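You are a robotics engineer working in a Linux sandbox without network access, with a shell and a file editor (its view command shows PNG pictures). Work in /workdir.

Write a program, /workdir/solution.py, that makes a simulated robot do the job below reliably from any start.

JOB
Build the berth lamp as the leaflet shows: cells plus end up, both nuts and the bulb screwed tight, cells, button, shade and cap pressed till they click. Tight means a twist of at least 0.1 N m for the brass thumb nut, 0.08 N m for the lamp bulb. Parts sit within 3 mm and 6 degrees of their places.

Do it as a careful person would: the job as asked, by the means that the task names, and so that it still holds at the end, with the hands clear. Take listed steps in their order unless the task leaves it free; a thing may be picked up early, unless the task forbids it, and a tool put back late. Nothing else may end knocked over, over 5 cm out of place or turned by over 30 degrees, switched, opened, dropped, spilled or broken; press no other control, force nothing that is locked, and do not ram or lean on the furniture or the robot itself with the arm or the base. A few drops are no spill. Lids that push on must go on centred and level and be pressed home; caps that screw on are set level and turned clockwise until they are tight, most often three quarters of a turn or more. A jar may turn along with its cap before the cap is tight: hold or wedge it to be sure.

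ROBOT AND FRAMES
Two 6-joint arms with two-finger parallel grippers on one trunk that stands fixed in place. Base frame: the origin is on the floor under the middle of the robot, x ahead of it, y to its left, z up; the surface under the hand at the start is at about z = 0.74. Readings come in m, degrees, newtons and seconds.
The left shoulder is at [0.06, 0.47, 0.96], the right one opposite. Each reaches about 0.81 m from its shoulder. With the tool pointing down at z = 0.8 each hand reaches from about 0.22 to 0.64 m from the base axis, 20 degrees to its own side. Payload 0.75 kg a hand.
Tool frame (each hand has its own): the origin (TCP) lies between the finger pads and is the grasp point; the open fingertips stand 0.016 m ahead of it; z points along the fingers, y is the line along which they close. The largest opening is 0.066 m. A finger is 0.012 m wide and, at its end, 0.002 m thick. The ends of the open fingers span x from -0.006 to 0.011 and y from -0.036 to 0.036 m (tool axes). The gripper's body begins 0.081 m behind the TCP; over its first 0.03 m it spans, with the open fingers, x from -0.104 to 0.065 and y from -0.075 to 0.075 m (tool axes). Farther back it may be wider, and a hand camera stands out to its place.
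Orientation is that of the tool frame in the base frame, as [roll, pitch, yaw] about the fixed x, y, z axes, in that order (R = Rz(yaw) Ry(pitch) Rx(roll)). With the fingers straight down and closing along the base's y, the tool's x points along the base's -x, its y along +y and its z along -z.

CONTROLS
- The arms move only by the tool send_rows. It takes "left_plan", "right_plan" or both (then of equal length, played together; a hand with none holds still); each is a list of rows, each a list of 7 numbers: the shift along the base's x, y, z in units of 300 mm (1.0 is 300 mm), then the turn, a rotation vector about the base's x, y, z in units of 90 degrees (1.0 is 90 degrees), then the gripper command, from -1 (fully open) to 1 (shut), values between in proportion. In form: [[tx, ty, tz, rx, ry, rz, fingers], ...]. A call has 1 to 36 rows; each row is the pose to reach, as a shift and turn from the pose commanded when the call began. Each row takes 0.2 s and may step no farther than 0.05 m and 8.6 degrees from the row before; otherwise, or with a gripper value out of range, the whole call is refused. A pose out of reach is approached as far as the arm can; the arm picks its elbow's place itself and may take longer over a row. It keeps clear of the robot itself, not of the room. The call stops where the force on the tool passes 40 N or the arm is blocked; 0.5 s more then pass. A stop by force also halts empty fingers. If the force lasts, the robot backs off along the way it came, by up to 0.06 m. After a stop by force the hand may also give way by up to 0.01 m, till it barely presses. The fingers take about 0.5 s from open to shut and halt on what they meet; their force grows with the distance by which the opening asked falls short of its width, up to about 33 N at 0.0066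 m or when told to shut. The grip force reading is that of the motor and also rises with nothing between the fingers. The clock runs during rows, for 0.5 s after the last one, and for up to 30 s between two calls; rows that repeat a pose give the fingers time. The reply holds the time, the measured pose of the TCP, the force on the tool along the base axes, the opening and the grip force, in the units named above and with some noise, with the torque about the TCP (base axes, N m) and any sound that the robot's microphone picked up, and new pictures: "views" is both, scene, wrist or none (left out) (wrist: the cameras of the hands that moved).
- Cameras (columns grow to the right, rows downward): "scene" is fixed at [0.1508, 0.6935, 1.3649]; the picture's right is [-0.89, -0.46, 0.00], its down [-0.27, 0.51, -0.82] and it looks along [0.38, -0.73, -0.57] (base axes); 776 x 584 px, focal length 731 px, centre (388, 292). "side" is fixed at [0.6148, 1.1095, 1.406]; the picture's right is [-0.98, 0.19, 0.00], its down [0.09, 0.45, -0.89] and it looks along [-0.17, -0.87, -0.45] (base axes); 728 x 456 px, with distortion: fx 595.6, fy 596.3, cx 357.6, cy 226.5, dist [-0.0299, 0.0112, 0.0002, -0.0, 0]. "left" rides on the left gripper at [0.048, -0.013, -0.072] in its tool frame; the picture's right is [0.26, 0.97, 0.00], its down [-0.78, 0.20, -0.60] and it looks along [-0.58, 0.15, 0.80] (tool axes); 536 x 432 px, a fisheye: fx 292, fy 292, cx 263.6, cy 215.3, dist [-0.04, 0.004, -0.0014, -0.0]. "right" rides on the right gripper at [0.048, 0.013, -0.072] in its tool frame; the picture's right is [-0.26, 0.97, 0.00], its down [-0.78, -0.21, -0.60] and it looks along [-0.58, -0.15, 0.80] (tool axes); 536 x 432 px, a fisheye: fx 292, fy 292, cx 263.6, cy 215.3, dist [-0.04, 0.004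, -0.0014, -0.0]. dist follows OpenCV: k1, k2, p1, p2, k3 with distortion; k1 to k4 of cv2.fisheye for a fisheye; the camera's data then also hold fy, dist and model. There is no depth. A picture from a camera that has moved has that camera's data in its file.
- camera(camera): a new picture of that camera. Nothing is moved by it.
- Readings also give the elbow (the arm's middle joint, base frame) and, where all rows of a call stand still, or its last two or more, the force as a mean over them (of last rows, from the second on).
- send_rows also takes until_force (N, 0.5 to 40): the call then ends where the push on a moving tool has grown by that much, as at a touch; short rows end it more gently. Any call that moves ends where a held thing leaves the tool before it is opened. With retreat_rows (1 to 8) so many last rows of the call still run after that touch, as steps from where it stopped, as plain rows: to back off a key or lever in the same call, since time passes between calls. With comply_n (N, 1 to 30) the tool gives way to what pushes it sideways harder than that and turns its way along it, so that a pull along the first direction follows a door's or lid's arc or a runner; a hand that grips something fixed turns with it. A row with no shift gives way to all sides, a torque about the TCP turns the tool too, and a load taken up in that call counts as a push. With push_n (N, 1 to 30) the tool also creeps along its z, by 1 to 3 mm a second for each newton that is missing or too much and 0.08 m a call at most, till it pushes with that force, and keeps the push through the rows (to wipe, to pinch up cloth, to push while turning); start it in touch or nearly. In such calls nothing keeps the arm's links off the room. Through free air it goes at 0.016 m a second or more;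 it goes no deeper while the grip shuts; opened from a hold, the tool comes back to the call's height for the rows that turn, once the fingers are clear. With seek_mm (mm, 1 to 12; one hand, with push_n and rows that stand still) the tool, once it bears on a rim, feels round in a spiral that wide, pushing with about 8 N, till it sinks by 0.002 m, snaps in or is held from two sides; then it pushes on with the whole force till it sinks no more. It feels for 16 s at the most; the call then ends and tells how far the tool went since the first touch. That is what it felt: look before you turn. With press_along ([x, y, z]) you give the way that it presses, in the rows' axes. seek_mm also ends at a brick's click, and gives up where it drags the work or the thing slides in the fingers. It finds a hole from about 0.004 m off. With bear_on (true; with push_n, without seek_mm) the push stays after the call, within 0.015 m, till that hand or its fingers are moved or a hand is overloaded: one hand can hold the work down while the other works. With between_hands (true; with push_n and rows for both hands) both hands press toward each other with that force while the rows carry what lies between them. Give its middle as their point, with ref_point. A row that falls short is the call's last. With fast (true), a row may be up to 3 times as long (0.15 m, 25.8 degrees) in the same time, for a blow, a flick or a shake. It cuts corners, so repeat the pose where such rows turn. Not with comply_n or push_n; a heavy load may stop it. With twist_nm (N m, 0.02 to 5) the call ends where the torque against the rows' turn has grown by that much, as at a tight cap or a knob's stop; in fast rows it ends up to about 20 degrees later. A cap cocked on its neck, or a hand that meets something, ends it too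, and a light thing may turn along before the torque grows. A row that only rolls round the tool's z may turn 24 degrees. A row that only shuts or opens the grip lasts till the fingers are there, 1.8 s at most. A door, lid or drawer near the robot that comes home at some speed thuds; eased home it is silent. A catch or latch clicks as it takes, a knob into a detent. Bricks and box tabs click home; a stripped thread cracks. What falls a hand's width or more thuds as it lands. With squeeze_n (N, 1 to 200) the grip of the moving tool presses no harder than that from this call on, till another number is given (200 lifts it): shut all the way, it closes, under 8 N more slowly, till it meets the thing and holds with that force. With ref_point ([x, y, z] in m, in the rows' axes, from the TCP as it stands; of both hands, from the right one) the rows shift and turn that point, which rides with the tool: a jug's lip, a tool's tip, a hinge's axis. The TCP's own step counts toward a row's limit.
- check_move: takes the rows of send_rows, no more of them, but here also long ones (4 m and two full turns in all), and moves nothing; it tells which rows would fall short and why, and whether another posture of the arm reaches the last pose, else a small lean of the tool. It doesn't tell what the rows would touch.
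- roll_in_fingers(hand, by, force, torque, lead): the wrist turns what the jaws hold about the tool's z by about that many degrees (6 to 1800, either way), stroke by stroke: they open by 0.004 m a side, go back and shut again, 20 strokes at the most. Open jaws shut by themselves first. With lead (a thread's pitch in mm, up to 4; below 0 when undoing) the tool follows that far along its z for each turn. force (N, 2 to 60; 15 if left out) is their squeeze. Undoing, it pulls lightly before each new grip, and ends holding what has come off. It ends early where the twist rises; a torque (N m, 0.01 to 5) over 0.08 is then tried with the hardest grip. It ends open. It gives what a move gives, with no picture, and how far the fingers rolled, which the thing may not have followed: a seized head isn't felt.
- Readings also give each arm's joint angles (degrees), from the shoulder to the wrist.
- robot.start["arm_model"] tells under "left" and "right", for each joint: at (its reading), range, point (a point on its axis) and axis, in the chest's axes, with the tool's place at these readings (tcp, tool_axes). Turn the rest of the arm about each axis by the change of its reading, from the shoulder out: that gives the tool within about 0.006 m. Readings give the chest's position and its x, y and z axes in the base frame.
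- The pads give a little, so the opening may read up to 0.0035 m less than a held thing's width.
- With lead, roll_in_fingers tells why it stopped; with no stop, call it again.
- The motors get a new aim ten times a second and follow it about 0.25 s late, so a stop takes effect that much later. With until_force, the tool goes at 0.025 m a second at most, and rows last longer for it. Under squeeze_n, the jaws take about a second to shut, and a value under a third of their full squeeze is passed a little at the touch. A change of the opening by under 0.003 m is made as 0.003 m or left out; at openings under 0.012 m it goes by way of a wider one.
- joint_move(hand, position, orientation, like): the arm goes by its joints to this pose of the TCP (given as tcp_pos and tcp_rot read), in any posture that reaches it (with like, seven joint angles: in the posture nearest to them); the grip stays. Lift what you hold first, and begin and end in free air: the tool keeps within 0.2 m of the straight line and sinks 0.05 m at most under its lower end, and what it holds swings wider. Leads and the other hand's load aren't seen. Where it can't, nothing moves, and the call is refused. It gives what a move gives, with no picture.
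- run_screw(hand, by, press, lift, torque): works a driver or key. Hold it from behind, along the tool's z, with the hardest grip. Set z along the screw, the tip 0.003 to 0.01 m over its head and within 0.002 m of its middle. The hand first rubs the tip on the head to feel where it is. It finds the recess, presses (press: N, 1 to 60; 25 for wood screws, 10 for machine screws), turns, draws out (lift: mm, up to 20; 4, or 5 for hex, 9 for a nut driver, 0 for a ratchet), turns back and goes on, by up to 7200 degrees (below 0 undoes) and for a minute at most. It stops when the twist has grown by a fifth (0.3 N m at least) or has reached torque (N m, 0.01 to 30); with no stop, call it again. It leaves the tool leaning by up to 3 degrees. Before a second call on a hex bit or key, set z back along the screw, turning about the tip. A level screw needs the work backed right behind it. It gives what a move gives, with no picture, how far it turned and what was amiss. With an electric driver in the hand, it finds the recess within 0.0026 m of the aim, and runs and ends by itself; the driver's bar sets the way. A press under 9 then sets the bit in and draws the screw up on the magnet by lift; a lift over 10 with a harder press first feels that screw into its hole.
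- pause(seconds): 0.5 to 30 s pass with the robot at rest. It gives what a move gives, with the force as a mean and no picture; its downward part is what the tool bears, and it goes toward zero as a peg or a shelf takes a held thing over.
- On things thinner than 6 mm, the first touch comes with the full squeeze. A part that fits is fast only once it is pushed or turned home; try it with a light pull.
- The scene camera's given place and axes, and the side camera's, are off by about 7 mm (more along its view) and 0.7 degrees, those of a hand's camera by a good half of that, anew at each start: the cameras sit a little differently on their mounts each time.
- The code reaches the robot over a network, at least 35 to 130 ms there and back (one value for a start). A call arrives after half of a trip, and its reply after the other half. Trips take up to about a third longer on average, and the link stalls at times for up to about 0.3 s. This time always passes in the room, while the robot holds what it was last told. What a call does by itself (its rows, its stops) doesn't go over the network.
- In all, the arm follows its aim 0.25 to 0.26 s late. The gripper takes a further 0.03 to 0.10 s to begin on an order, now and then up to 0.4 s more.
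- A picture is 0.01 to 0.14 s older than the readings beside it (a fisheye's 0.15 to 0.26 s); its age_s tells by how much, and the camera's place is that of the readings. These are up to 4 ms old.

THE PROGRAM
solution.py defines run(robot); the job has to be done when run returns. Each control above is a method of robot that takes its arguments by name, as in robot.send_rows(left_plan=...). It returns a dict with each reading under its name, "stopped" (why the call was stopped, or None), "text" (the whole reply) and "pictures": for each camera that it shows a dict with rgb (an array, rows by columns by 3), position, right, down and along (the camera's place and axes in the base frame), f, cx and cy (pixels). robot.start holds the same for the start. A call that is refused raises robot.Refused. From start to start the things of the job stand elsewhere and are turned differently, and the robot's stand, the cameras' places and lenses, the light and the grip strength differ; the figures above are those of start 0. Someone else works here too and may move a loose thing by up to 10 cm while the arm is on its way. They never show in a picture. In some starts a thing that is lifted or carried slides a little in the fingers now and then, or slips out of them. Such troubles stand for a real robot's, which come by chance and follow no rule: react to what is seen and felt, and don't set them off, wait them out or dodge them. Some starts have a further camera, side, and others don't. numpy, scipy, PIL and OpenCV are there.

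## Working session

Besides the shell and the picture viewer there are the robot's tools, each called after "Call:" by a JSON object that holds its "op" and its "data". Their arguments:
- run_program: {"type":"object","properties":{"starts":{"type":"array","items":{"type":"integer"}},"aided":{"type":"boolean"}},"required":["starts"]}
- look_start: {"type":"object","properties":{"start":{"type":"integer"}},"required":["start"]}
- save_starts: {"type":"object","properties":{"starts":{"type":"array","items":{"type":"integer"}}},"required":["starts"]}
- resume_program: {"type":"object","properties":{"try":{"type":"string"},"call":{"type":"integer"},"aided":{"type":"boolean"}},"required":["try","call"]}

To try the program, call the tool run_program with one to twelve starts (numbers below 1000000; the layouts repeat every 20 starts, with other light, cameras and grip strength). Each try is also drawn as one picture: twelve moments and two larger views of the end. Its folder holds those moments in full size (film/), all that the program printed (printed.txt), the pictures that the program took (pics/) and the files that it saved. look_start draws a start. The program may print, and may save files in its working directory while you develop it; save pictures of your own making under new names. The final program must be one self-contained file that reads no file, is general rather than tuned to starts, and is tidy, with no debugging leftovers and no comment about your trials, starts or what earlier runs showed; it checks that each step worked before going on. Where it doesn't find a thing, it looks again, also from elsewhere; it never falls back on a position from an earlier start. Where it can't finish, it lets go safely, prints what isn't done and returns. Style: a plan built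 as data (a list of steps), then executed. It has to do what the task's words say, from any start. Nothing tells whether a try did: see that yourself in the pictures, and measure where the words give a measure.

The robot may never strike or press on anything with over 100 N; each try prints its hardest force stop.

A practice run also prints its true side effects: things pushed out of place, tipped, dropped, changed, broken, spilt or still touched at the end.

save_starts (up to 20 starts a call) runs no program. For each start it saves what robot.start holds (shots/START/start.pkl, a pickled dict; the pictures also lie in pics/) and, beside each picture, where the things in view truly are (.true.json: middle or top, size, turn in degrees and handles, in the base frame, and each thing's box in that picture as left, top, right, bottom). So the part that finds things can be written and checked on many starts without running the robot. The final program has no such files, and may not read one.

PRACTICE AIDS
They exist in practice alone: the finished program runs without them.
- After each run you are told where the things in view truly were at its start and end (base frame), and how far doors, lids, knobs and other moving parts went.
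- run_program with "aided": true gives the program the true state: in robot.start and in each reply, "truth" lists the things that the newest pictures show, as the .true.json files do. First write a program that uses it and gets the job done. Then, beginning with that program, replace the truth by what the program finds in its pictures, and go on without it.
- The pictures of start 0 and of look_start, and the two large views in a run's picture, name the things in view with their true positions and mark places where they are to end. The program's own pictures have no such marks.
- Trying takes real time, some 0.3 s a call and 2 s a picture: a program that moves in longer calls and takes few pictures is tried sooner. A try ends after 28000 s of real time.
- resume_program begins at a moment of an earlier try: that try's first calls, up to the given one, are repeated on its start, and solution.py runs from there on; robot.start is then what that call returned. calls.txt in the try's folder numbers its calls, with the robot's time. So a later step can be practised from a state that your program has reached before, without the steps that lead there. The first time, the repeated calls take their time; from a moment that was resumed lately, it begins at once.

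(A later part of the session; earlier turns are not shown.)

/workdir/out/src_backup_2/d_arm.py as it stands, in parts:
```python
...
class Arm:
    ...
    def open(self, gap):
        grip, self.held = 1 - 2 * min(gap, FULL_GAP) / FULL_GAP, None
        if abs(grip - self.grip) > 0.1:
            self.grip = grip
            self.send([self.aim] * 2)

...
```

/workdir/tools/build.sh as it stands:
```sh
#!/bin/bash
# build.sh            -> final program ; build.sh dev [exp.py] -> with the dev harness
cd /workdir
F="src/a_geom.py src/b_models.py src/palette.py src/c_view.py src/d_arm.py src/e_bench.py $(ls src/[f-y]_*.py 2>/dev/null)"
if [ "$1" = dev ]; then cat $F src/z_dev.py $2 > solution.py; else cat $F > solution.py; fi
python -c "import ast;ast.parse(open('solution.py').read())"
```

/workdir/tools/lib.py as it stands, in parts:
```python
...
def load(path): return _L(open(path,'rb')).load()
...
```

```bash
cd /workdir; awk '/ comb /{c++} / aim /{a=$0; sub(/.*aim/,"",a)} /watched/{w=$0; if(s){sub(/.*watched/,"",w); print "   -> " w; s=0}} /sunk/{x=$0; sub(/.*sunk shade/,"",x); printf "  aim%s combs %d sunk %s", a, c, x; c=0; s=1} /\] in /{print}' runs/029_start63/detail.txt | sed 's/\[\]//g; s/  */ /g' | cut -c1-170
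```

```text
 aim True tries 0 [-0.01 0.17 0. -0.52 -0.18 -0.21] combs 1 sunk [ 1.42 0.58 18.39] -> [ 0.4 0.35 18.46] tilt 0.4 
[908 1520s] in 0 20
 aim True tries 0 [ 0.26 0.15 0. -0.14 -0.29 0.39] combs 1 sunk [ 3.01 3.12 18.82] -> [ 0.85 0.16 18.64] tilt 1.1 
[926 1554s] in 1 17
 aim True tries 0 [-0.27 0.29 0. -0.2 0.54 0.34] combs 4 sunk [ 0.23 2.09 23.87] -> [ 0.7 1.93 23.69] tilt 0.7 
 aim False tries 6 [ 0.8 0.37 0. 0.06 -0.25 -1.02] combs 1 sunk [ 0.49 1.53 19. ] -> [ 0.49 0.14 19.03] tilt 0.3 
[970 1620s] in 2 43
 aim True tries 0 [-0.12 0.01 0. -0.16 -0.28 -0.34] combs 1 sunk [ 0.4 3.65 19.08] -> [ 0.26 0.41 18.59] tilt 0.6 
[987 1649s] in 3 16
 aim True tries 2 [ 0.34 -0.36 0. -0.35 -0.09 -0.39] combs 1 sunk [ 2.7 4.35 18.36] -> [ 0.6 0.2 18.47] tilt 1.3 
[1008 1684s] in 4 20
 aim False tries 6 [ 0.5 -0.22 0. -1.19 -0.16 -0.37] combs 4 sunk [-0.12 1.43 18.75] -> [ 0.47 0.26 18.44] tilt 0.2 
[1039 1736s] in 5 30
 aim True tries 0 [-0.26 -0.35 0. -0.14 -0.22 0.12] combs 4 sunk [-0.51 2.96 22.74] -> [ 1.85 0.62 22.76] tilt 1.3 
 aim False tries 6 [ 0.59 -0.33 0. -0.59 -0.44 -0.59] combs 1 sunk [ 0.62 4.28 18.16] -> [ 0.72 0.21 18.36] tilt 0.9 
[1083 1800s] in 6 43
 aim False tries 6 [ 0.52 -0.38 0. -0.25 -0.27 -1.04] combs 4 sunk [ 0.22 2.11 23.3 ] -> [ 1.59 0.55 23.66] tilt 0.8 
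 aim True tries 0 [ 0.2 -0.28 0. -0.46 0.01 -0.33] combs 1 sunk [ 0.44 4.66 19.34] -> [ 0.38 0.32 19.1 ] tilt 1.0 
[1127 1865s] in 7 43
 aim False tries 6 [ 0.05 -0.54 0. -1.64 0.18 -0.63] combs 4 sunk [-2.77 3.6 21.87] -> [ 2.13 -1.58 21.11] tilt 2.4 
 aim True tries 0 [-0.09 0.32 0. 0.05 -0.09 0.84] combs 4 sunk [ 0.42 0.51 23.23] -> [-0.55 0.73 23.19] tilt 0.4 
 aim False tries 6 [ 0.7 -0.25 0. -0.51 -0.33 -0.19] combs 4 sunk [-2.39 3.82 22.02] -> [ 1.78 -0.04 21.83] tilt 2.0 
 aim True tries 0 [ 0.37 -0.26 0. -0.57 -0. 0.55] combs 1 sunk [-1.05 1.87 19.07] -> [ 0.84 0.27 18.69] tilt 0.4 
[1209 1978s] in 8 81
 aim True tries 2 [-0.27 0.27 0. -0.09 -0.04 0.7 ] combs 1 sunk [-0.77 2.04 19.27] -> [ 0.99 0.22 18.48] tilt 0.2 
[1229 2010s] in 9 19
 aim True tries 1 [-0.02 -0.21 0. -0.05 -0.55 0.44] combs 3 sunk [-1.2 -0.1 19.26] -> [ 0.93 0.18 18.37] tilt 0.6 
[1250 2047s] in 10 20
 aim True tries 0 [-0.21 0.2 -0. 0.03 -0.39 0.5 ] combs 1 sunk [-0.62 0.75 18.66] -> [ 0.53 0.14 18.39] tilt 0.2 
[1267 2076s] in 11 16
```

```bash
cd /workdir && export OPENBLAS_NUM_THREADS=1
tools/build.sh dev && (python tools/fake.py 3 > out/f15.txt 2>&1 & python tools/fake.py 4 > out/f19.txt 2>&1; wait); tail -n 5 out/f15.txt out/f19.txt | cut -c1-150; grep -c experiment solution.py; du -sh runs; df -h /workdir | tail -1
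```

```text
==> out/f15.txt <==
[598 907s] button 17.5
[652 988s] shade 18.0
[683 1035s] cap 116.0
The lamp is built.
fake time 1041, pictures 126, real 167

==> out/f19.txt <==
[582 862s] button 17.5
[615 910s] shade 18.0
[648 963s] cap 116.0
The lamp is built.
fake time 969, pictures 121, real 162
1
2.5G	runs
/dev/vda        252G  5.4G   76G   7% /
```

Call:
{"op": "run_program", "data": {"starts": [60,64,67,69,73,74,77,78,83,95,88,90]}}

```text
start 60: the program ran to its end; ended at 5109 s after 2878 calls; force stops 0; side effects: none; picture: runs/030_start60/film.png
truly, at the start (base frame, m): contact plate middle [0.593, 0.14, 0.76], turned -78.0 degrees; green cell middle [0.498, 0.324, 0.747], turned -95.0 degrees; green cell middle [0.473, 0.14, 0.78], turned -90.0 degrees; green cell middle [0.375, 0.057, 0.747], turned 47.0 degrees; brass thumb nut middle [0.436, 0.301, 0.749], turned 21.0 degrees; brass thumb nut middle [0.56, 0.246, 0.761], turned -124.0 degrees; lamp bulb middle [0.416, -0.329, 0.752], turned 140.0 degrees; dimmer button middle [0.415, -0.153, 0.748], turned 69.0 degrees; lamp shade middle [0.598, -0.17, 0.815], turned -90.0 degrees; shade cap middle [0.44, -0.256, 0.762], turned 103.0 degrees; lamp foot middle [0.533, -0.02, 0.789], turned -90.0 degrees; lamp parts board middle [0.553, -0.02, 0.753], turned -90.0 degrees; red t-shirt middle [0.676, 0.437, 0.784], its own corners (two of the hem, then the upper outer ends) [[0.77, 0.446, 0.743], [0.666, 0.418, 0.742], [0.757, 0.566, 0.752], [0.745, 0.378, 0.741]], the middle of its top edge [0.566, 0.47, 0.745], 12% lying open
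truly, at the end (base frame, m): contact plate middle [0.316, 0.02, 0.808], turned -99.0 degrees; green cell middle [0.291, 0.025, 0.773], turned 24.0 degrees; green cell middle [0.317, 0.021, 0.773], turned -178.0 degrees; green cell middle [0.343, 0.017, 0.773], turned 157.0 degrees; brass thumb nut middle [0.311, -0.019, 0.814], turned 141.0 degrees; brass thumb nut middle [0.323, 0.06, 0.814], turned 171.0 degrees; lamp bulb middle [0.316, 0.02, 0.831], turned 66.0 degrees; dimmer button middle [0.241, 0.033, 0.766], turned -120.0 degrees; lamp shade middle [0.317, 0.021, 0.821], turned -95.0 degrees; shade cap middle [0.317, 0.021, 0.885], turned 105.0 degrees
[32] While bringing the foot within reach: the cell is no longer where it was.
[44] While bringing the foot within reach: the cell is no longer where it was.
[101 277s] foot [342.58  20.39 740.01] []
[108] While fitting the far cell: the cell is no longer where it was.
[116] While fitting the far cell: the cell is no longer where it was.
[316 672s] far cell 8.0
[362 752s] middle cell 8.0
[389] While fitting the near cell: the cell is no longer where it was.
[456 927s] near cell 8.0
[725] While fitting the contact plate: the contact plate did not go in.
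[987] While fitting the contact plate: the contact plate did not go in.
[1234] While fitting the contact plate: the contact plate did not go in.
[1498 2806s] contact plate 58.8
[1504] While fitting the left nut: the thumb nut is no longer where it was.
[1815] While fitting the left nut: the left nut did not go in.
[1829] While fitting the left nut: the thumb nut is no longer where it was.
[2023 3723s]    twist 0.06
[2049 3758s]    twist 0.30
[2052 3762s] left nut 61.6
[2308 4187s]    twist 0.23
[2311 4192s] right nut 61.6
[2333] While fitting the bulb: the hand met something above the lamp bulb.
[2347] While fitting the bulb: the hand met something above the lamp bulb.
[2360] While fitting the bulb: the hand met something above the lamp bulb.
[2377] While fitting the bulb: the hand met something above the lamp bulb.
[2510 4533s]    twist 0.27
[2513 4538s] bulb 4.8
[2553 4613s] button 17.5
[2755] While fitting the shade: the shade did not go in.
[2777] While fitting the shade: the lamp shade slipped out of the fingers.
[2841 5040s] shade 18.0
[2877 5103s] cap 116.0
The lamp is built.

start 64: the program ran to its end; ended at 1853 s after 1075 calls; force stops 0; side effects: none; picture: runs/030_start64/film.png
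truly, at the start (base frame, m): contact plate middle [0.593, 0.19, 0.76], turned -78.0 degrees; green cell middle [0.462, 0.257, 0.759], turned 63.0 degrees; green cell middle [0.5, 0.18, 0.759], turned 5.0 degrees; green cell middle [0.511, 0.125, 0.759], turned 61.0 degrees; brass thumb nut middle [0.525, 0.346, 0.752], turned 84.0 degrees; brass thumb nut middle [0.589, 0.377, 0.749], turned -96.0 degrees; lamp bulb middle [0.404, -0.206, 0.752], turned 72.0 degrees; dimmer button middle [0.433, -0.288, 0.748], turned 130.0 degrees; lamp shade middle [0.599, -0.161, 0.815], turned 165.0 degrees; shade cap middle [0.396, -0.091, 0.75], turned -9.0 degrees; lamp foot middle [0.533, 0.03, 0.789], turned -90.0 degrees; lamp parts board middle [0.553, 0.03, 0.753], turned -90.0 degrees
truly, at the end (base frame, m): contact plate middle [0.339, 0.02, 0.808], turned -93.0 degrees; green cell middle [0.312, 0.022, 0.773], turned -124.0 degrees; green cell middle [0.338, 0.021, 0.773], turned -16.0 degrees; green cell middle [0.364, 0.02, 0.773], turned 126.0 degrees; brass thumb nut middle [0.34, 0.061, 0.814], turned 56.0 degrees; brass thumb nut middle [0.337, -0.019, 0.814], turned -159.0 degrees; lamp bulb middle [0.339, 0.02, 0.831], turned 103.0 degrees; dimmer button middle [0.262, 0.025, 0.766], turned -108.0 degrees; lamp shade middle [0.338, 0.021, 0.821], turned 133.0 degrees; shade cap middle [0.338, 0.021, 0.885], turned -113.0 degrees; blue shorts middle [0.675, -0.5, 0.773], its own corners (two of the hem, then the upper outer ends) [[0.72, -0.511, 0.741], [0.711, -0.381, 0.741], [0.607, -0.382, 0.746], [0.581, -0.531, 0.742]], the middle of its top edge [0.654, -0.425, 0.741], 18% lying open
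[75 158s] foot [335.39  36.65 740.  ] []
[141 271s] far cell 8.0
[151] While fitting the middle cell: the hand met something above the cell.
[225 436s] middle cell 8.0
[232] While fitting the near cell: the cell is no longer where it was.
[321 625s] near cell 8.0
[350 668s] contact plate 58.8
[548 979s]    twist 0.23
[551 983s] left nut 61.6
[779 1351s]    twist 0.24
[782 1355s] right nut 61.6
[909 1574s]    twist 0.27
[912 1579s] bulb 4.8
[970 1671s] button 17.5
[1045 1787s] shade 18.0
[1074 1846s] cap 116.0
The lamp is built.

start 67: the program ran to its end; ended at 1594 s after 993 calls; force stops 0; side effects: none; picture: runs/030_start67/film.png
truly, at the start (base frame, m): contact plate middle [0.593, 0.19, 0.76], turned -78.0 degrees; green cell middle [0.499, 0.356, 0.747], turned -34.0 degrees; green cell middle [0.473, 0.19, 0.78], turned -90.0 degrees; green cell middle [0.473, 0.154, 0.78], turned -90.0 degrees; brass thumb nut middle [0.44, 0.298, 0.761], turned 23.0 degrees; brass thumb nut middle [0.621, 0.311, 0.761], turned -55.0 degrees; lamp bulb middle [0.451, -0.117, 0.764], turned -72.0 degrees; dimmer button middle [0.413, -0.227, 0.748], turned 52.0 degrees; lamp shade middle [0.617, -0.142, 0.815], turned 18.0 degrees; shade cap middle [0.491, -0.311, 0.75], turned 147.0 degrees; lamp foot middle [0.533, 0.03, 0.789], turned -90.0 degrees; lamp parts board middle [0.553, 0.03, 0.753], turned -90.0 degrees
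truly, at the end (base frame, m): contact plate middle [0.338, 0.011, 0.808], turned -93.0 degrees; green cell middle [0.312, 0.013, 0.773], turned -104.0 degrees; green cell middle [0.338, 0.012, 0.773], turned -10.0 degrees; green cell middle [0.364, 0.011, 0.773], turned -62.0 degrees; brass thumb nut middle [0.339, 0.052, 0.814], turned 146.0 degrees; brass thumb nut middle [0.336, -0.028, 0.814], turned -29.0 degrees; lamp bulb middle [0.338, 0.011, 0.831], turned -85.0 degrees; dimmer button middle [0.261, 0.015, 0.766], turned -120.0 degrees; lamp shade middle [0.338, 0.012, 0.821], turned -14.0 degrees; shade cap middle [0.338, 0.012, 0.885], turned 85.0 degrees; red t-shirt middle [0.676, 0.488, 0.783], its own corners (two of the hem, then the upper outer ends) [[0.77, 0.496, 0.744], [0.665, 0.469, 0.742], [0.756, 0.617, 0.752], [0.745, 0.428, 0.741]], the middle of its top edge [0.565, 0.52, 0.745], 12% lying open
[55 111s] foot [337.21   4.97 740.02] []
[90 164s] far cell 8.0
[137 232s] middle cell 8.0
[204 347s] near cell 8.0
[234 390s] contact plate 58.8
[459 735s]    twist 0.20
[462 740s] left nut 61.6
[689 1092s]    twist 0.21
[692 1096s] right nut 61.6
[826 1321s]    twist 0.26
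[829 1326s] bulb 4.8
[914 1452s] button 17.5
[961 1530s] shade 18.0
[992 1588s] cap 116.0
The lamp is built.

start 69: the program ran to its end; ended at 1665 s after 1033 calls; force stops 0; side effects: none; picture: runs/030_start69/film.png
truly, at the start (base frame, m): contact plate middle [0.593, 0.19, 0.76], turned -78.0 degrees; green cell middle [0.494, 0.28, 0.759], turned -89.0 degrees; green cell middle [0.473, 0.19, 0.78], turned -90.0 degrees; green cell middle [0.447, 0.126, 0.759], turned 80.0 degrees; brass thumb nut middle [0.504, 0.237, 0.761], turned -88.0 degrees; brass thumb nut middle [0.623, 0.317, 0.761], turned -103.0 degrees; lamp bulb middle [0.466, -0.313, 0.752], turned 100.0 degrees; dimmer button middle [0.379, -0.136, 0.748], turned 141.0 degrees; lamp shade middle [0.598, -0.12, 0.815], turned -90.0 degrees; shade cap middle [0.387, -0.221, 0.75], turned 175.0 degrees; lamp foot middle [0.533, 0.03, 0.789], turned -90.0 degrees; lamp parts board middle [0.553, 0.03, 0.753], turned -90.0 degrees
truly, at the end (base frame, m): contact plate middle [0.333, 0.018, 0.808], turned -93.0 degrees; green cell middle [0.306, 0.02, 0.773], turned 72.0 degrees; green cell middle [0.332, 0.019, 0.773], turned -11.0 degrees; green cell middle [0.358, 0.018, 0.773], turned -81.0 degrees; brass thumb nut middle [0.334, 0.059, 0.814], turned 146.0 degrees; brass thumb nut middle [0.33, -0.021, 0.814], turned 149.0 degrees; lamp bulb middle [0.333, 0.018, 0.831], turned -32.0 degrees; dimmer button middle [0.255, 0.022, 0.766], turned -50.0 degrees; lamp shade middle [0.332, 0.019, 0.821], turned -126.0 degrees; shade cap middle [0.332, 0.019, 0.885], turned 93.0 degrees; red t-shirt middle [0.676, 0.488, 0.784], its own corners (two of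 the hem, then the upper outer ends) [[0.77, 0.496, 0.743], [0.665, 0.469, 0.742], [0.756, 0.617, 0.752], [0.745, 0.428, 0.741]], the middle of its top edge [0.565, 0.52, 0.745], 12% lying open
[75 148s] foot [331.53  13.1  740.  ] []
[144 260s] far cell 8.0
[176 307s] middle cell 8.0
[250 426s] near cell 8.0
[290 481s] contact plate 58.8
[522 841s]    twist 0.18
[525 845s] left nut 61.6
[772 1223s]    twist 0.24
[775 1227s] right nut 61.6
[894 1424s]    twist 0.26
[897 1428s] bulb 4.8
[949 1513s] button 17.5
[998 1594s] shade 18.0
[1032 1659s] cap 116.0
The lamp is built.

start 73: the program ran to its end; ended at 1683 s after 1018 calls; force stops 0; side effects: none; picture: runs/030_start73/film.png
truly, at the start (base frame, m): contact plate middle [0.593, 0.19, 0.76], turned -78.0 degrees; green cell middle [0.492, 0.358, 0.747], turned 0.0 degrees; green cell middle [0.435, 0.141, 0.759], turned 146.0 degrees; green cell middle [0.409, 0.104, 0.753], turned -117.0 degrees; brass thumb nut middle [0.394, 0.334, 0.749], turned -43.0 degrees; brass thumb nut middle [0.641, 0.296, 0.761], turned -120.0 degrees; lamp bulb middle [0.387, -0.118, 0.753], turned -47.0 degrees; dimmer button middle [0.455, -0.221, 0.76], turned -75.0 degrees; lamp shade middle [0.626, -0.19, 0.815], turned 174.0 degrees; shade cap middle [0.473, -0.311, 0.75], turned -116.0 degrees; lamp foot middle [0.533, 0.03, 0.789], turned -90.0 degrees; lamp parts board middle [0.553, 0.03, 0.753], turned -90.0 degrees
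truly, at the end (base frame, m): contact plate middle [0.335, 0.013, 0.808], turned -91.0 degrees; green cell middle [0.309, 0.014, 0.773], turned -79.0 degrees; green cell middle [0.335, 0.014, 0.773], turned 125.0 degrees; green cell middle [0.361, 0.013, 0.773], turned -143.0 degrees; brass thumb nut middle [0.336, 0.054, 0.814], turned 95.0 degrees; brass thumb nut middle [0.335, -0.026, 0.814], turned -32.0 degrees; lamp bulb middle [0.335, 0.013, 0.831], turned -148.0 degrees; dimmer button middle [0.258, 0.015, 0.766], turned 130.0 degrees; lamp shade middle [0.335, 0.014, 0.821], turned 149.0 degrees; shade cap middle [0.335, 0.014, 0.885], turned 22.0 degrees
[81 176s] foot [332.94  16.89 740.  ] []
[127 244s] far cell 8.0
[181 341s] middle cell 8.0
[237 439s] near cell 8.0
[265 478s] contact plate 58.8
[479 806s]    twist 0.22
[482 810s] left nut 61.6
[705 1162s]    twist 0.22
[708 1166s] right nut 61.6
[869 1425s]    twist 0.29
[872 1430s] bulb 4.8
[912 1504s] button 17.5
[981 1606s] shade 18.0
[1017 1677s] cap 116.0
The lamp is built.

start 74: the program ran to its end; ended at 1588 s after 956 calls; force stops 0; side effects: none; picture: runs/030_start74/film.png
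truly, at the start (base frame, m): contact plate middle [0.593, 0.19, 0.76], turned -78.0 degrees; green cell middle [0.48, 0.269, 0.759], turned -66.0 degrees; green cell middle [0.473, 0.19, 0.78], turned -90.0 degrees; green cell middle [0.389, 0.104, 0.747], turned 79.0 degrees; brass thumb nut middle [0.356, 0.285, 0.749], turned -170.0 degrees; brass thumb nut middle [0.619, 0.303, 0.761], turned -94.0 degrees; lamp bulb middle [0.371, -0.033, 0.752], turned 81.0 degrees; dimmer button middle [0.521, -0.3, 0.748], turned 38.0 degrees; lamp shade middle [0.559, -0.166, 0.815], turned 76.0 degrees; shade cap middle [0.398, -0.2, 0.75], turned 4.0 degrees; lamp foot middle [0.533, 0.03, 0.789], turned -90.0 degrees; lamp parts board middle [0.553, 0.03, 0.753], turned -90.0 degrees
truly, at the end (base frame, m): contact plate middle [0.317, 0.02, 0.808], turned -93.0 degrees; green cell middle [0.291, 0.021, 0.773], turned 90.0 degrees; green cell middle [0.317, 0.02, 0.773], turned -37.0 degrees; green cell middle [0.343, 0.019, 0.773], turned -94.0 degrees; brass thumb nut middle [0.319, 0.06, 0.814], turned -65.0 degrees; brass thumb nut middle [0.315, -0.02, 0.814], turned -2.0 degrees; lamp bulb middle [0.317, 0.02, 0.831], turned 68.0 degrees; dimmer button middle [0.24, 0.024, 0.766], turned -129.0 degrees; lamp shade middle [0.317, 0.02, 0.821], turned 164.0 degrees; shade cap middle [0.317, 0.02, 0.885], turned -3.0 degrees
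[103 232s] foot [330.86  18.05 740.01] []
[139 287s] far cell 8.0
[170 332s] middle cell 8.0
[231 438s] near cell 8.0
[269 491s] contact plate 58.8
[493 839s]    twist 0.25
[496 844s] left nut 61.6
[707 1175s]    twist 0.23
[710 1180s] right nut 61.6
[821 1354s]    twist 0.29
[824 1358s] bulb 4.8
[868 1434s] button 17.5
[910 1506s] shade 18.0
[955 1581s] cap 116.0
The lamp is built.

start 77: the program ran to its end; ended at 1661 s after 957 calls; force stops 0; side effects: none; picture: runs/030_start77/film.png
truly, at the start (base frame, m): contact plate middle [0.593, 0.19, 0.76], turned -78.0 degrees; green cell middle [0.494, 0.243, 0.759], turned 0.0 degrees; green cell middle [0.473, 0.19, 0.78], turned -90.0 degrees; green cell middle [0.441, 0.144, 0.759], turned 19.0 degrees; brass thumb nut middle [0.41, 0.325, 0.752], turned 179.0 degrees; brass thumb nut middle [0.665, 0.249, 0.761], turned -41.0 degrees; lamp bulb middle [0.389, -0.222, 0.752], turned 2.0 degrees; dimmer button middle [0.386, -0.087, 0.748], turned -101.0 degrees; lamp shade middle [0.622, -0.14, 0.815], turned 86.0 degrees; shade cap middle [0.563, -0.3, 0.75], turned -38.0 degrees; lamp foot middle [0.533, 0.03, 0.789], turned -90.0 degrees; lamp parts board middle [0.553, 0.03, 0.753], turned -90.0 degrees
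truly, at the end (base frame, m): contact plate middle [0.314, 0.028, 0.808], turned -93.0 degrees; green cell middle [0.288, 0.03, 0.773], turned 27.0 degrees; green cell middle [0.34, 0.028, 0.773], turned -122.0 degrees; green cell middle [0.314, 0.029, 0.773], turned -3.0 degrees; brass thumb nut middle [0.316, 0.069, 0.814], turned -96.0 degrees; brass thumb nut middle [0.312, -0.011, 0.814], turned 96.0 degrees; lamp bulb middle [0.314, 0.028, 0.831], turned 86.0 degrees; dimmer button middle [0.237, 0.033, 0.766], turned -74.0 degrees; lamp shade middle [0.314, 0.029, 0.821], turned 39.0 degrees; shade cap middle [0.314, 0.029, 0.885], turned 120.0 degrees
[61 134s] foot [333.63  23.32 740.  ] []
[104 202s] far cell 8.0
[114] While fitting the middle cell: the hand met something above the cell.
[169 316s] middle cell 8.0
[233 431s] near cell 8.0
[263 475s] contact plate 58.8
[477 808s]    twist 0.21
[480 813s] left nut 61.6
[698 1184s]    twist 0.24
[701 1188s] right nut 61.6
[826 1406s]    twist 0.27
[829 1410s] bulb 4.8
[868 1476s] button 17.5
[912 1565s] shade 18.0
[956 1655s] cap 116.0
The lamp is built.

start 78: the program ran to its end; ended at 1958 s after 1226 calls; force stops 25, the hardest at 53 N; side effects: none; picture: runs/030_start78/film.png
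truly, at the start (base frame, m): contact plate middle [0.593, 0.19, 0.76], turned -78.0 degrees; green cell middle [0.517, 0.236, 0.759], turned -60.0 degrees; green cell middle [0.473, 0.19, 0.78], turned -90.0 degrees; green cell middle [0.497, 0.143, 0.759], turned -7.0 degrees; brass thumb nut middle [0.523, 0.313, 0.761], turned -67.0 degrees; brass thumb nut middle [0.625, 0.318, 0.761], turned -40.0 degrees; lamp bulb middle [0.407, -0.085, 0.753], turned -175.0 degrees; dimmer button middle [0.377, -0.033, 0.748], turned 174.0 degrees; lamp shade middle [0.572, -0.118, 0.815], turned -169.0 degrees; shade cap middle [0.464, -0.283, 0.758], turned 69.0 degrees; lamp foot middle [0.533, 0.03, 0.789], turned -90.0 degrees; lamp parts board middle [0.553, 0.03, 0.753], turned -90.0 degrees
truly, at the end (base frame, m): contact plate middle [0.331, 0.009, 0.808], turned -93.0 degrees; green cell middle [0.305, 0.011, 0.773], turned -83.0 degrees; green cell middle [0.357, 0.008, 0.773], turned -92.0 degrees; green cell middle [0.331, 0.009, 0.773], turned -81.0 degrees; brass thumb nut middle [0.333, 0.049, 0.814], turned -15.0 degrees; brass thumb nut middle [0.328, -0.031, 0.814], turned 84.0 degrees; lamp bulb middle [0.331, 0.009, 0.831], turned -119.0 degrees; dimmer button middle [0.254, 0.014, 0.766], turned 22.0 degrees; lamp shade middle [0.331, 0.008, 0.825], turned 154.0 degrees; shade cap middle [0.464, -0.283, 0.758], turned 69.0 degrees; red t-shirt middle [0.676, 0.487, 0.784], its own corners (two of the hem, then the upper outer ends) [[0.77, 0.496, 0.743], [0.666, 0.468, 0.742], [0.757, 0.616, 0.752], [0.745, 0.428, 0.741]], the middle of its top edge [0.566, 0.52, 0.745], 12% lying open
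[102 218s] foot [332.78  14.37 740.01] []
[146 282s] far cell 8.0
[237 435s] middle cell 8.0
[294 538s] near cell 8.0
[326 582s] contact plate 58.8
[541 911s]    twist 0.23
[544 915s] left nut 61.6
[783 1284s]    twist 0.21
[786 1288s] right nut 61.6
[889 1453s]    twist 0.27
[892 1458s] bulb 4.8
[927 1524s] button 17.5
[1016] While fitting the shade: the shade did not click.
[1033] While fitting the shade: the shade did not click.
[1065] While fitting the shade: the shade did not click.
[1093] While fitting the shade: the shade did not click.
[1121] While fitting the shade: the shade did not click.
[1141] While fitting the shade: the shade did not click.
[1158] While fitting the shade: the shade did not click.
[1182] While fitting the shade: the shade did not click.
[1202] While fitting the shade: the shade did not click.
[1222] While fitting the shade: the shade did not click.
Not done: fitting the shade, fitting the cap.

start 83: the program ran to its end; ended at 1679 s after 1014 calls; force stops 0; side effects: none; picture: runs/030_start83/film.png
truly, at the start (base frame, m): contact plate middle [0.593, 0.14, 0.76], turned -78.0 degrees; green cell middle [0.489, 0.31, 0.747], turned 8.0 degrees; green cell middle [0.473, 0.14, 0.78], turned -90.0 degrees; green cell middle [0.4, 0.017, 0.747], turned -93.0 degrees; brass thumb nut middle [0.439, 0.267, 0.761], turned -37.0 degrees; brass thumb nut middle [0.617, 0.255, 0.761], turned 55.0 degrees; lamp bulb middle [0.574, -0.299, 0.764], turned -58.0 degrees; dimmer button middle [0.52, -0.374, 0.748], turned 57.0 degrees; lamp shade middle [0.635, -0.186, 0.815], turned 179.0 degrees; shade cap middle [0.465, -0.332, 0.759], turned 96.0 degrees; lamp foot middle [0.533, -0.02, 0.789], turned -90.0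 degrees; lamp parts board middle [0.553, -0.02, 0.753], turned -90.0 degrees
truly, at the end (base frame, m): contact plate middle [0.339, 0.019, 0.808], turned -98.0 degrees; green cell middle [0.314, 0.023, 0.773], turned 53.0 degrees; green cell middle [0.365, 0.016, 0.773], turned -100.0 degrees; green cell middle [0.34, 0.019, 0.773], turned -73.0 degrees; brass thumb nut middle [0.345, 0.059, 0.814], turned 162.0 degrees; brass thumb nut middle [0.334, -0.02, 0.814], turned 134.0 degrees; lamp bulb middle [0.339, 0.019, 0.831], turned 34.0 degrees; dimmer button middle [0.263, 0.03, 0.766], turned -101.0 degrees; lamp shade middle [0.34, 0.019, 0.821], turned -82.0 degrees; shade cap middle [0.464, -0.332, 0.759], turned 97.0 degrees; lamp foot middle [0.325, 0.021, 0.777], turned -98.0 degrees; lamp parts board middle [0.553, -0.02, 0.753], turned -90.0 degrees
[82 190s] foot [333.39  21.53 740.01] []
[128 265s] far cell 8.0
[162 319s] middle cell 8.0
[223 427s] near cell 8.0
[261 480s] contact plate 58.8
[471 817s]    twist 0.23
[474 822s] left nut 61.6
[726 1229s]    twist 0.25
[729 1233s] right nut 61.6
[853 1447s]    twist 0.28
[856 1452s] bulb 4.8
[914 1546s] button 17.5
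[976] While fitting the shade: the right arm was stopped on its way.
[978] While fitting the shade: the right arm was stopped on its way.
[980] While fitting the shade: the right arm was stopped on its way.
[982] While fitting the shade: the right arm was stopped on its way.
[984] While fitting the shade: the right arm was stopped on its way.
[986] While fitting the shade: the right arm was stopped on its way.
[988] While fitting the shade: the right arm was stopped on its way.
[990] While fitting the shade: the right arm was stopped on its way.
[992] While fitting the shade: the right arm was stopped on its way.
[994] While fitting the shade: the right arm was stopped on its way.
[996] While taking the hands away: the right arm was stopped on its way.
[998] While taking the hands away: the right arm was stopped on its way.
[1000] While taking the hands away: the right arm was stopped on its way.
[1002] While taking the hands away: the right arm was stopped on its way.
[1004] While taking the hands away: the right arm was stopped on its way.
[1006] While taking the hands away: the right arm was stopped on its way.
[1008] While taking the hands away: the right arm was stopped on its way.
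[1010] While taking the hands away: the right arm was stopped on its way.
[1012] While taking the hands away: the right arm was stopped on its way.
[1014] While taking the hands away: the right arm was stopped on its way.
Not done: fitting the shade, fitting the cap.

start 95: the program ran to its end; ended at 1760 s after 1036 calls; force stops 0; side effects: none; picture: runs/030_start95/film.png
truly, at the start (base frame, m): contact plate middle [0.643, 0.14, 0.76], turned -78.0 degrees; green cell middle [0.52, 0.268, 0.759], turned -2.0 degrees; green cell middle [0.523, 0.14, 0.78], turned -90.0 degrees; green cell middle [0.438, -0.011, 0.747], turned 16.0 degrees; brass thumb nut middle [0.539, 0.212, 0.761], turned -33.0 degrees; brass thumb nut middle [0.61, 0.228, 0.761], turned -83.0 degrees; lamp bulb middle [0.625, -0.301, 0.765], turned -72.0 degrees; dimmer button middle [0.529, -0.366, 0.748], turned 23.0 degrees; lamp shade middle [0.66, -0.185, 0.815], turned 178.0 degrees; shade cap middle [0.444, -0.101, 0.75], turned -93.0 degrees; red tape gun middle [0.507, 0.719, 0.769], turned 10.0 degrees; lamp foot middle [0.583, -0.02, 0.789], turned -90.0 degrees; brown carton right bottom flap middle [0.398, 0.935, 0.744], turned to -0.0 degrees (shut 90.0, open 0.0); brown carton back bottom flap middle [0.394, 0.97, 0.751], turned to 0.0 degrees (shut 90.0, open 0.0); lamp parts board middle [0.603, -0.02, 0.753], turned -90.0 degrees; brown carton back wall middle [0.483, 0.97, 0.751], turned to 178.0 degrees (shut 90.0, open 0.0)
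truly, at the end (base frame, m): contact plate middle [0.333, 0.015, 0.808], turned -89.0 degrees; green cell middle [0.307, 0.015, 0.773], turned 137.0 degrees; green cell middle [0.359, 0.016, 0.773], turned 134.0 degrees; green cell middle [0.333, 0.016, 0.773], turned 106.0 degrees; brass thumb nut middle [0.332, 0.056, 0.814], turned -153.0 degrees; brass thumb nut middle [0.334, -0.024, 0.814], turned 156.0 degrees; lamp bulb middle [0.333, 0.015, 0.831], turned 88.0 degrees; dimmer button middle [0.256, 0.013, 0.766], turned -141.0 degrees; lamp shade middle [0.333, 0.016, 0.821], turned 64.0 degrees; shade cap middle [0.333, 0.016, 0.885], turned -42.0 degrees
truly, parts that move: brown carton right bottom flap turns from 90 (shut) to 0 (open) degrees: -0 at the start, -0 to -0 on the way, -0 at the end; brown carton back bottom flap turns from 90 (shut) to 0 (open) degrees: 0 at the start, 0 to 0 on the way, 0 at the end; brown carton back wall turns from 90 (shut) to 0 (open) degrees: 178 at the start, 178 to 178 on the way, 178 at the end
[93 179s] foot [335.74  10.75 740.01] []
[129 247s] far cell 8.0
[185 350s] middle cell 8.0
[243 458s] near cell 8.0
[272 499s] contact plate 58.8
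[488 843s]    twist 0.16
[491 847s] left nut 61.6
[501] While fitting the right nut: the hand met something above the thumb nut.
[749 1259s]    twist 0.20
[752 1263s] right nut 61.6
[882 1486s]    twist 0.25
[885 1491s] bulb 4.8
[920 1555s] button 17.5
[996 1686s] shade 18.0
[1035 1753s] cap 116.0
The lamp is built.

start 88: the program ran to its end; ended at 1791 s after 1038 calls; force stops 0; side effects: none; picture: runs/030_start88/film.png
truly, at the start (base frame, m): contact plate middle [0.593, 0.14, 0.76], turned -78.0 degrees; green cell middle [0.492, 0.303, 0.747], turned -96.0 degrees; green cell middle [0.405, 0.114, 0.753], turned 143.0 degrees; green cell middle [0.383, 0.008, 0.747], turned -137.0 degrees; brass thumb nut middle [0.411, 0.282, 0.752], turned 156.0 degrees; brass thumb nut middle [0.563, 0.244, 0.761], turned -97.0 degrees; lamp bulb middle [0.4, -0.14, 0.752], turned -161.0 degrees; dimmer button middle [0.504, -0.354, 0.748], turned 77.0 degrees; lamp shade middle [0.604, -0.192, 0.815], turned 8.0 degrees; shade cap middle [0.433, -0.194, 0.762], turned 87.0 degrees; lamp foot middle [0.533, -0.02, 0.789], turned -90.0 degrees; lamp parts board middle [0.553, -0.02, 0.753], turned -90.0 degrees
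truly, at the end (base frame, m): contact plate middle [0.333, 0.017, 0.808], turned -91.0 degrees; green cell middle [0.307, 0.018, 0.773], turned -120.0 degrees; green cell middle [0.333, 0.018, 0.773], turned 77.0 degrees; green cell middle [0.359, 0.017, 0.773], turned -108.0 degrees; brass thumb nut middle [0.334, 0.058, 0.814], turned -155.0 degrees; brass thumb nut middle [0.332, -0.022, 0.814], turned 173.0 degrees; lamp bulb middle [0.333, 0.017, 0.831], turned -51.0 degrees; dimmer button middle [0.256, 0.019, 0.766], turned -109.0 degrees; lamp shade middle [0.333, 0.018, 0.821], turned -16.0 degrees; shade cap middle [0.333, 0.018, 0.885], turned 146.0 degrees; red tape gun middle [0.457, 0.719, 0.769], turned 10.0 degrees; red t-shirt middle [0.676, 0.437, 0.784], its own corners (two of the hem, then the upper outer ends) [[0.77, 0.446, 0.743], [0.666, 0.418, 0.742], [0.757, 0.566, 0.752], [0.745, 0.378, 0.741]], the middle of its top edge [0.566, 0.47, 0.745], 12% lying open
[37] While bringing the foot within reach: the cell is no longer where it was.
[99 264s] foot [335.97  19.25 740.01] []
[137 331s] far cell 8.0
[200 433s] middle cell 8.0
[273 551s] near cell 8.0
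[304 592s] contact plate 58.8
[544 984s]    twist 0.23
[547 989s] left nut 61.6
[765 1336s]    twist 0.23
[768 1340s] right nut 61.6
[908 1574s]    twist 0.29
[911 1579s] bulb 4.8
[948 1642s] button 17.5
[1003 1725s] shade 18.0
[1037 1785s] cap 116.0
The lamp is built.

start 90: the program ran to its end; ended at 1842 s after 1109 calls; force stops 0; side effects: none; picture: runs/030_start90/film.png
truly, at the start (base frame, m): contact plate middle [0.593, 0.09, 0.76], turned -78.0 degrees; green cell middle [0.519, 0.184, 0.759], turned -38.0 degrees; green cell middle [0.473, 0.09, 0.78], turned -90.0 degrees; green cell middle [0.451, 0.053, 0.759], turned 7.0 degrees; brass thumb nut middle [0.481, 0.167, 0.761], turned -107.0 degrees; brass thumb nut middle [0.677, 0.177, 0.761], turned -62.0 degrees; lamp bulb middle [0.488, -0.257, 0.765], turned -109.0 degrees; dimmer button middle [0.399, -0.304, 0.748], turned -26.0 degrees; lamp shade middle [0.609, -0.25, 0.815], turned -113.0 degrees; shade cap middle [0.4, -0.166, 0.75], turned 118.0 degrees; lamp foot middle [0.533, -0.07, 0.789], turned -90.0 degrees; lamp parts board middle [0.553, -0.07, 0.753], turned -90.0 degrees
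truly, at the end (base frame, m): contact plate middle [0.32, 0.013, 0.808], turned -95.0 degrees; green cell middle [0.294, 0.017, 0.773], turned 56.0 degrees; green cell middle [0.345, 0.012, 0.773], turned -111.0 degrees; green cell middle [0.32, 0.014, 0.773], turned 144.0 degrees; brass thumb nut middle [0.323, 0.054, 0.814], turned 112.0 degrees; brass thumb nut middle [0.316, -0.026, 0.814], turned -44.0 degrees; lamp bulb middle [0.32, 0.013, 0.831], turned -93.0 degrees; dimmer button middle [0.243, 0.021, 0.766], turned 178.0 degrees; lamp shade middle [0.32, 0.014, 0.821], turned -138.0 degrees; shade cap middle [0.32, 0.014, 0.885], turned -124.0 degrees
[83 194s] foot [333.62  11.54 740.  ] []
[122 257s] far cell 8.0
[196 374s] middle cell 8.0
[254 477s] near cell 8.0
[282 515s] contact plate 58.8
[532 889s]    twist 0.21
[535 894s] left nut 61.6
[797 1325s]    twist 0.24
[800 1329s] right nut 61.6
[943 1560s]    twist 0.25
[946 1565s] bulb 4.8
[1017 1681s] button 17.5
[1053 1743s] shade 18.0
[1108 1836s] cap 116.0
The lamp is built.
```

```bash
cd /workdir
awk '/CHECKPOINT taken shade/{p=1} p' runs/030_start78/detail.txt | grep -v "load\|confirm\|look" | sed 's/\[\]//g; s/  */ /g' | cut -c1-125 | head -48; echo ======; awk '/CHECKPOINT taken shade/{p=1} p' runs/030_start83/detail.txt | grep -v "load\|confirm\|look" | sed 's/\[\]//g; s/  */ /g' | cut -c1-125 | tail -n 42 | head -24; python - <<'E'
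import pickle,numpy as np
L={e['n']:e for e in pickle.load(open('/workdir/runs/030_start83/log.pkl','rb'))}
for n in range(973,980):
    e=L[n]; print(n,e['call'],e.get('stopped'),e.get('right_joint angles'),e.get('right_tcp_pos'),len(e['args'].get('right_plan',[])),[l[:330] for l in e['text'].split('\n') if 'reach' in l])
E
```

```text
[940 1548s] CHECKPOINT taken shade
[944 1559s] watched [ -1.8 -1.55 124.93] tilt 1.0 
[947 1565s] watched [ 0.33 0.48 27.15] tilt 0.4 
[948 1567s] aim True tries 1 [-0.24 -0.39 -0. -0.17 0.06 -0.65]
[950 1567s] watched [ 0.09 0.14 25.17] tilt 0.5 
[956 1576s] aim False tries 6 [-0.73 -0.51 -0. -0.21 -0.02 -0.24]
[958 1578s] comb [-2.17 0.08 -0.16]
[959 1580s] comb [-1.69 -0.16 -0.24]
[960 1583s] comb [-0.13 0.12 -0.68]
[961 1585s] comb [ 1.94 -0.43 -0.98]
[962 1587s] sunk shade [ 3.56 0.55 21.63]
[964 1587s] watched [-2.58 0.13 20.35] tilt 3.3 
[967 1589s] watched [ 0.6 -0.46 22.33] tilt 0.7 
[967 1589s] aim True tries 0 [-0.21 -0.07 0. -0.28 0.26 0.21]
[969 1589s] watched [ 0.58 -0.49 22.41] tilt 0.7 
[969 1589s] aim True tries 0 [-0.24 -0.12 0. -0.26 0.31 0.27]
[970 1591s] comb [-1.58 0.32 -1.62]
[971 1593s] comb [-1.21 -0.37 -1.85]
[972 1595s] comb [-0.13 -0.54 -2.06]
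[973 1598s] comb [ 0.2 -0.74 -2.07]
[974 1599s] sunk shade [ 5.07 -0.21 20.24]
[976 1599s] watched [-0.86 0.06 19.41] tilt 2.8 
[979 1602s] watched [-0.97 -0.87 22.16] tilt 0.9 
[984 1609s] aim True tries 5 [-0.2 -0.43 -0. -0.96 -0.08 -0.51]
[986 1609s] watched [ 1.47 0.05 24.87] tilt 0.2 
[986 1609s] aim True tries 0 [-0.07 -0.37 -0. -0.54 -0.21 -0.46]
[988 1612s] comb [-0.79 0.03 -1.93]
[989 1614s] comb [-0.92 0.07 -2.04]
[990 1616s] comb [-0.93 0.07 -1.95]
[991 1618s] comb [-0.97 -0.02 -1.95]
[992 1620s] sunk shade [ 1.53 0.58 20.79]
[994 1620s] watched [ 0.57 0.18 20.38] tilt 0.3 
[995 1622s] push 7 right tcp [321.98 13.91 896.51] F [ 1.4 7.2 17.4] gap 41.3 {}
[996 1624s] push 11 right tcp [321.98 13.69 896.61] F [-2.8 -6.1 14.6] gap 41.3 {}
[997 1626s] push 15 right tcp [321.85 13.39 896.4 ] F [ 1.3 2.1 24.1] gap 41.3 {}
[1002 1631s] measured shade False 20.0 share 0.38 
[1007 1640s] aim True tries 3 [ 0.18 -0.17 -0. -0.43 0.25 0.01]
[1008 1641s] landed [0.78 0.36 3.06]
[1009 1643s] push 10 right tcp [326.8 14.14 887.68] F [ 4.7 9.9 19.4] gap 51.0 {}
[1010 1645s] push 15 right tcp [326.81 14.04 887.72] F [-6.4 -8.9 15.3] gap 51.0 {}
[1011 1646s] push 20 right tcp [326.9 14.02 887.69] F [-2.3 -5.7 23.5] gap 51.0 {}
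[1012 1648s] push 25 right tcp [326.93 13.97 887.65] F [ 3.4 4.1 34.5] gap 51.0 {}
[1013 1650s] push 30 right tcp [326.99 13.64 887.66] F [-2. -2.5 35.2] gap 51.0 {}
[1014 1651s] push 35 right tcp [326.75 13.87 887.38] F [-1.8 -2. 4.2] gap 51.0 {'stopped': 'stopped in row 3 (right hand): th
[1016 1654s] FAILED the shade did not click
[1020 1658s] measured shade True 20.4 share 0.47 
[1021 1658s] measured shade True 20.2 share 0.48 
[1024 1663s] aim True tries 1 [ 0.38 0.25 -0. 0.06 -0.18 0.11]
======
[926 1569s] CHECKPOINT taken shade
[930 1581s] watched [ 0.7 -0.08 129.42] tilt 0.7 
[933 1588s] watched [ 0.28 0.01 29.38] tilt 0.2 
[935 1592s] aim True tries 2 [ 0.33 -0.02 0. -0.45 0.46 -0.22]
[937 1592s] watched [ 1.51 1.9 29.41] tilt 0.2 
[943 1601s] aim False tries 6 [ 0.3 0.17 0. -1.22 0.02 -0.59]
[945 1603s] comb [-1.4 2.37 -1.98]
[946 1606s] comb [-1.37 0.83 -1.99]
[947 1608s] comb [-1.11 0.95 -2.03]
[948 1610s] comb [ 0.23 -2.49 -3.99]
[949 1612s] sunk shade [-0.32 1.07 18.76]
[951 1612s] watched [ 0.61 0.16 17.4 ] tilt 0.5 
[952 1614s] push 7 right tcp [325.56 24.32 891.23] F [-1.4 -1.8 8.6] gap 41.2 {}
[953 1616s] push 11 right tcp [325.46 24.56 890.8 ] F [ 5.7 6.2 18.7] gap 41.2 {}
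[954 1618s] push 15 right tcp [325.36 24.44 890.74] F [ 3. 3. 19.6] gap 41.2 {}
[959 1624s] measured shade True 17.4 share 0.92 
[973 1645s] aim False tries 12 [ 1.99 0. 0. 0.05 1.05 -0.62]
[974 1646s] landed [ 4.56 2.94 16.93]
[976 1648s] FAILED the right arm was stopped on its way
[978 1650s] FAILED the right arm was stopped on its way
[980 1651s] FAILED the right arm was stopped on its way
[982 1653s] FAILED the right arm was stopped on its way
[984 1655s] FAILED the right arm was stopped on its way
[986 1656s] FAILED the right arm was stopped on its way
973 send_rows None [61.0, 48.5, 0.0, 44.0, -1.0, 85.4, -64.2] [0.3396, 0.0283, 0.9017] 4 []
974 send_rows None [60.9, 49.0, 0.0, 43.1, -0.8, 85.8, -64.3] [0.341, 0.0289, 0.9008] 4 []
975 send_rows None [60.9, 49.0, 0.0, 43.1, -0.8, 85.9, -64.3] [0.3408, 0.0286, 0.9009] 2 []
976 send_rows None [60.9, 48.9, 0.0, 43.3, -0.8, 85.8, -64.2] [0.3407, 0.0286, 0.9009] 4 ['right hand out of reach, approached as far as the arm can: row 1 (row 1: the arm would meet the other arm; short by 0.015 m and 1.0 degrees)']
977 joint_move None [60.9, 48.9, 0.0, 43.3, -0.8, 85.7, -64.2] [0.3407, 0.0286, 0.9009] 0 []
978 send_rows None [60.9, 48.9, 0.0, 43.3, -0.8, 85.7, -64.2] [0.3408, 0.0286, 0.9009] 6 ['right hand out of reach, approached as far as the arm can: row 1 (row 1: the arm would meet the other arm; short by 0.018 m and 2.0 degrees)']
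979 joint_move None [60.9, 48.9, 0.0, 43.3, -0.8, 85.7, -64.2] [0.3408, 0.0286, 0.901] 0 []
```

```bash
cd /workdir; ls; wc -l src/*; cat tools/build.sh; cat tools/ed.py
```

```text
exp
old
out
pics
runs
shots
solution.py
src
start0
tools
   337 src/a_geom.py
   113 src/b_models.py
   279 src/c_view.py
   369 src/d_arm.py
   384 src/e_bench.py
   224 src/f_plan.py
   250 src/g_skills.py
   264 src/h_main.py
    24 src/palette.py
   177 src/z_dev.py
  2421 total
#!/bin/bash
# build.sh            -> final program ; build.sh dev [exp.py] -> with the dev harness
cd /workdir
F="src/a_geom.py src/b_models.py src/palette.py src/c_view.py src/d_arm.py src/e_bench.py $(ls src/[f-y]_*.py 2>/dev/null)"
if [ "$1" = dev ]; then cat $F src/z_dev.py $2 > solution.py; else cat $F > solution.py; fi
python -c "import ast;ast.parse(open('solution.py').read())"
import glob
def path(f): return glob.glob('/workdir/src/%s*.py'%f)[0]
def sub(f,a,b,c=1):
    f=path(f); s=open(f).read(); assert a in s,(f,a); open(f,'w').write(s.replace(a,b,c))
def between(f,a,b,new):
    """replaces from the start of a up to (not including) b"""
    f=path(f); s=open(f).read(); i=s.index(a); j=s.index(b,i) if b else len(s); open(f,'w').write(s[:i]+new+s[j:])
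```

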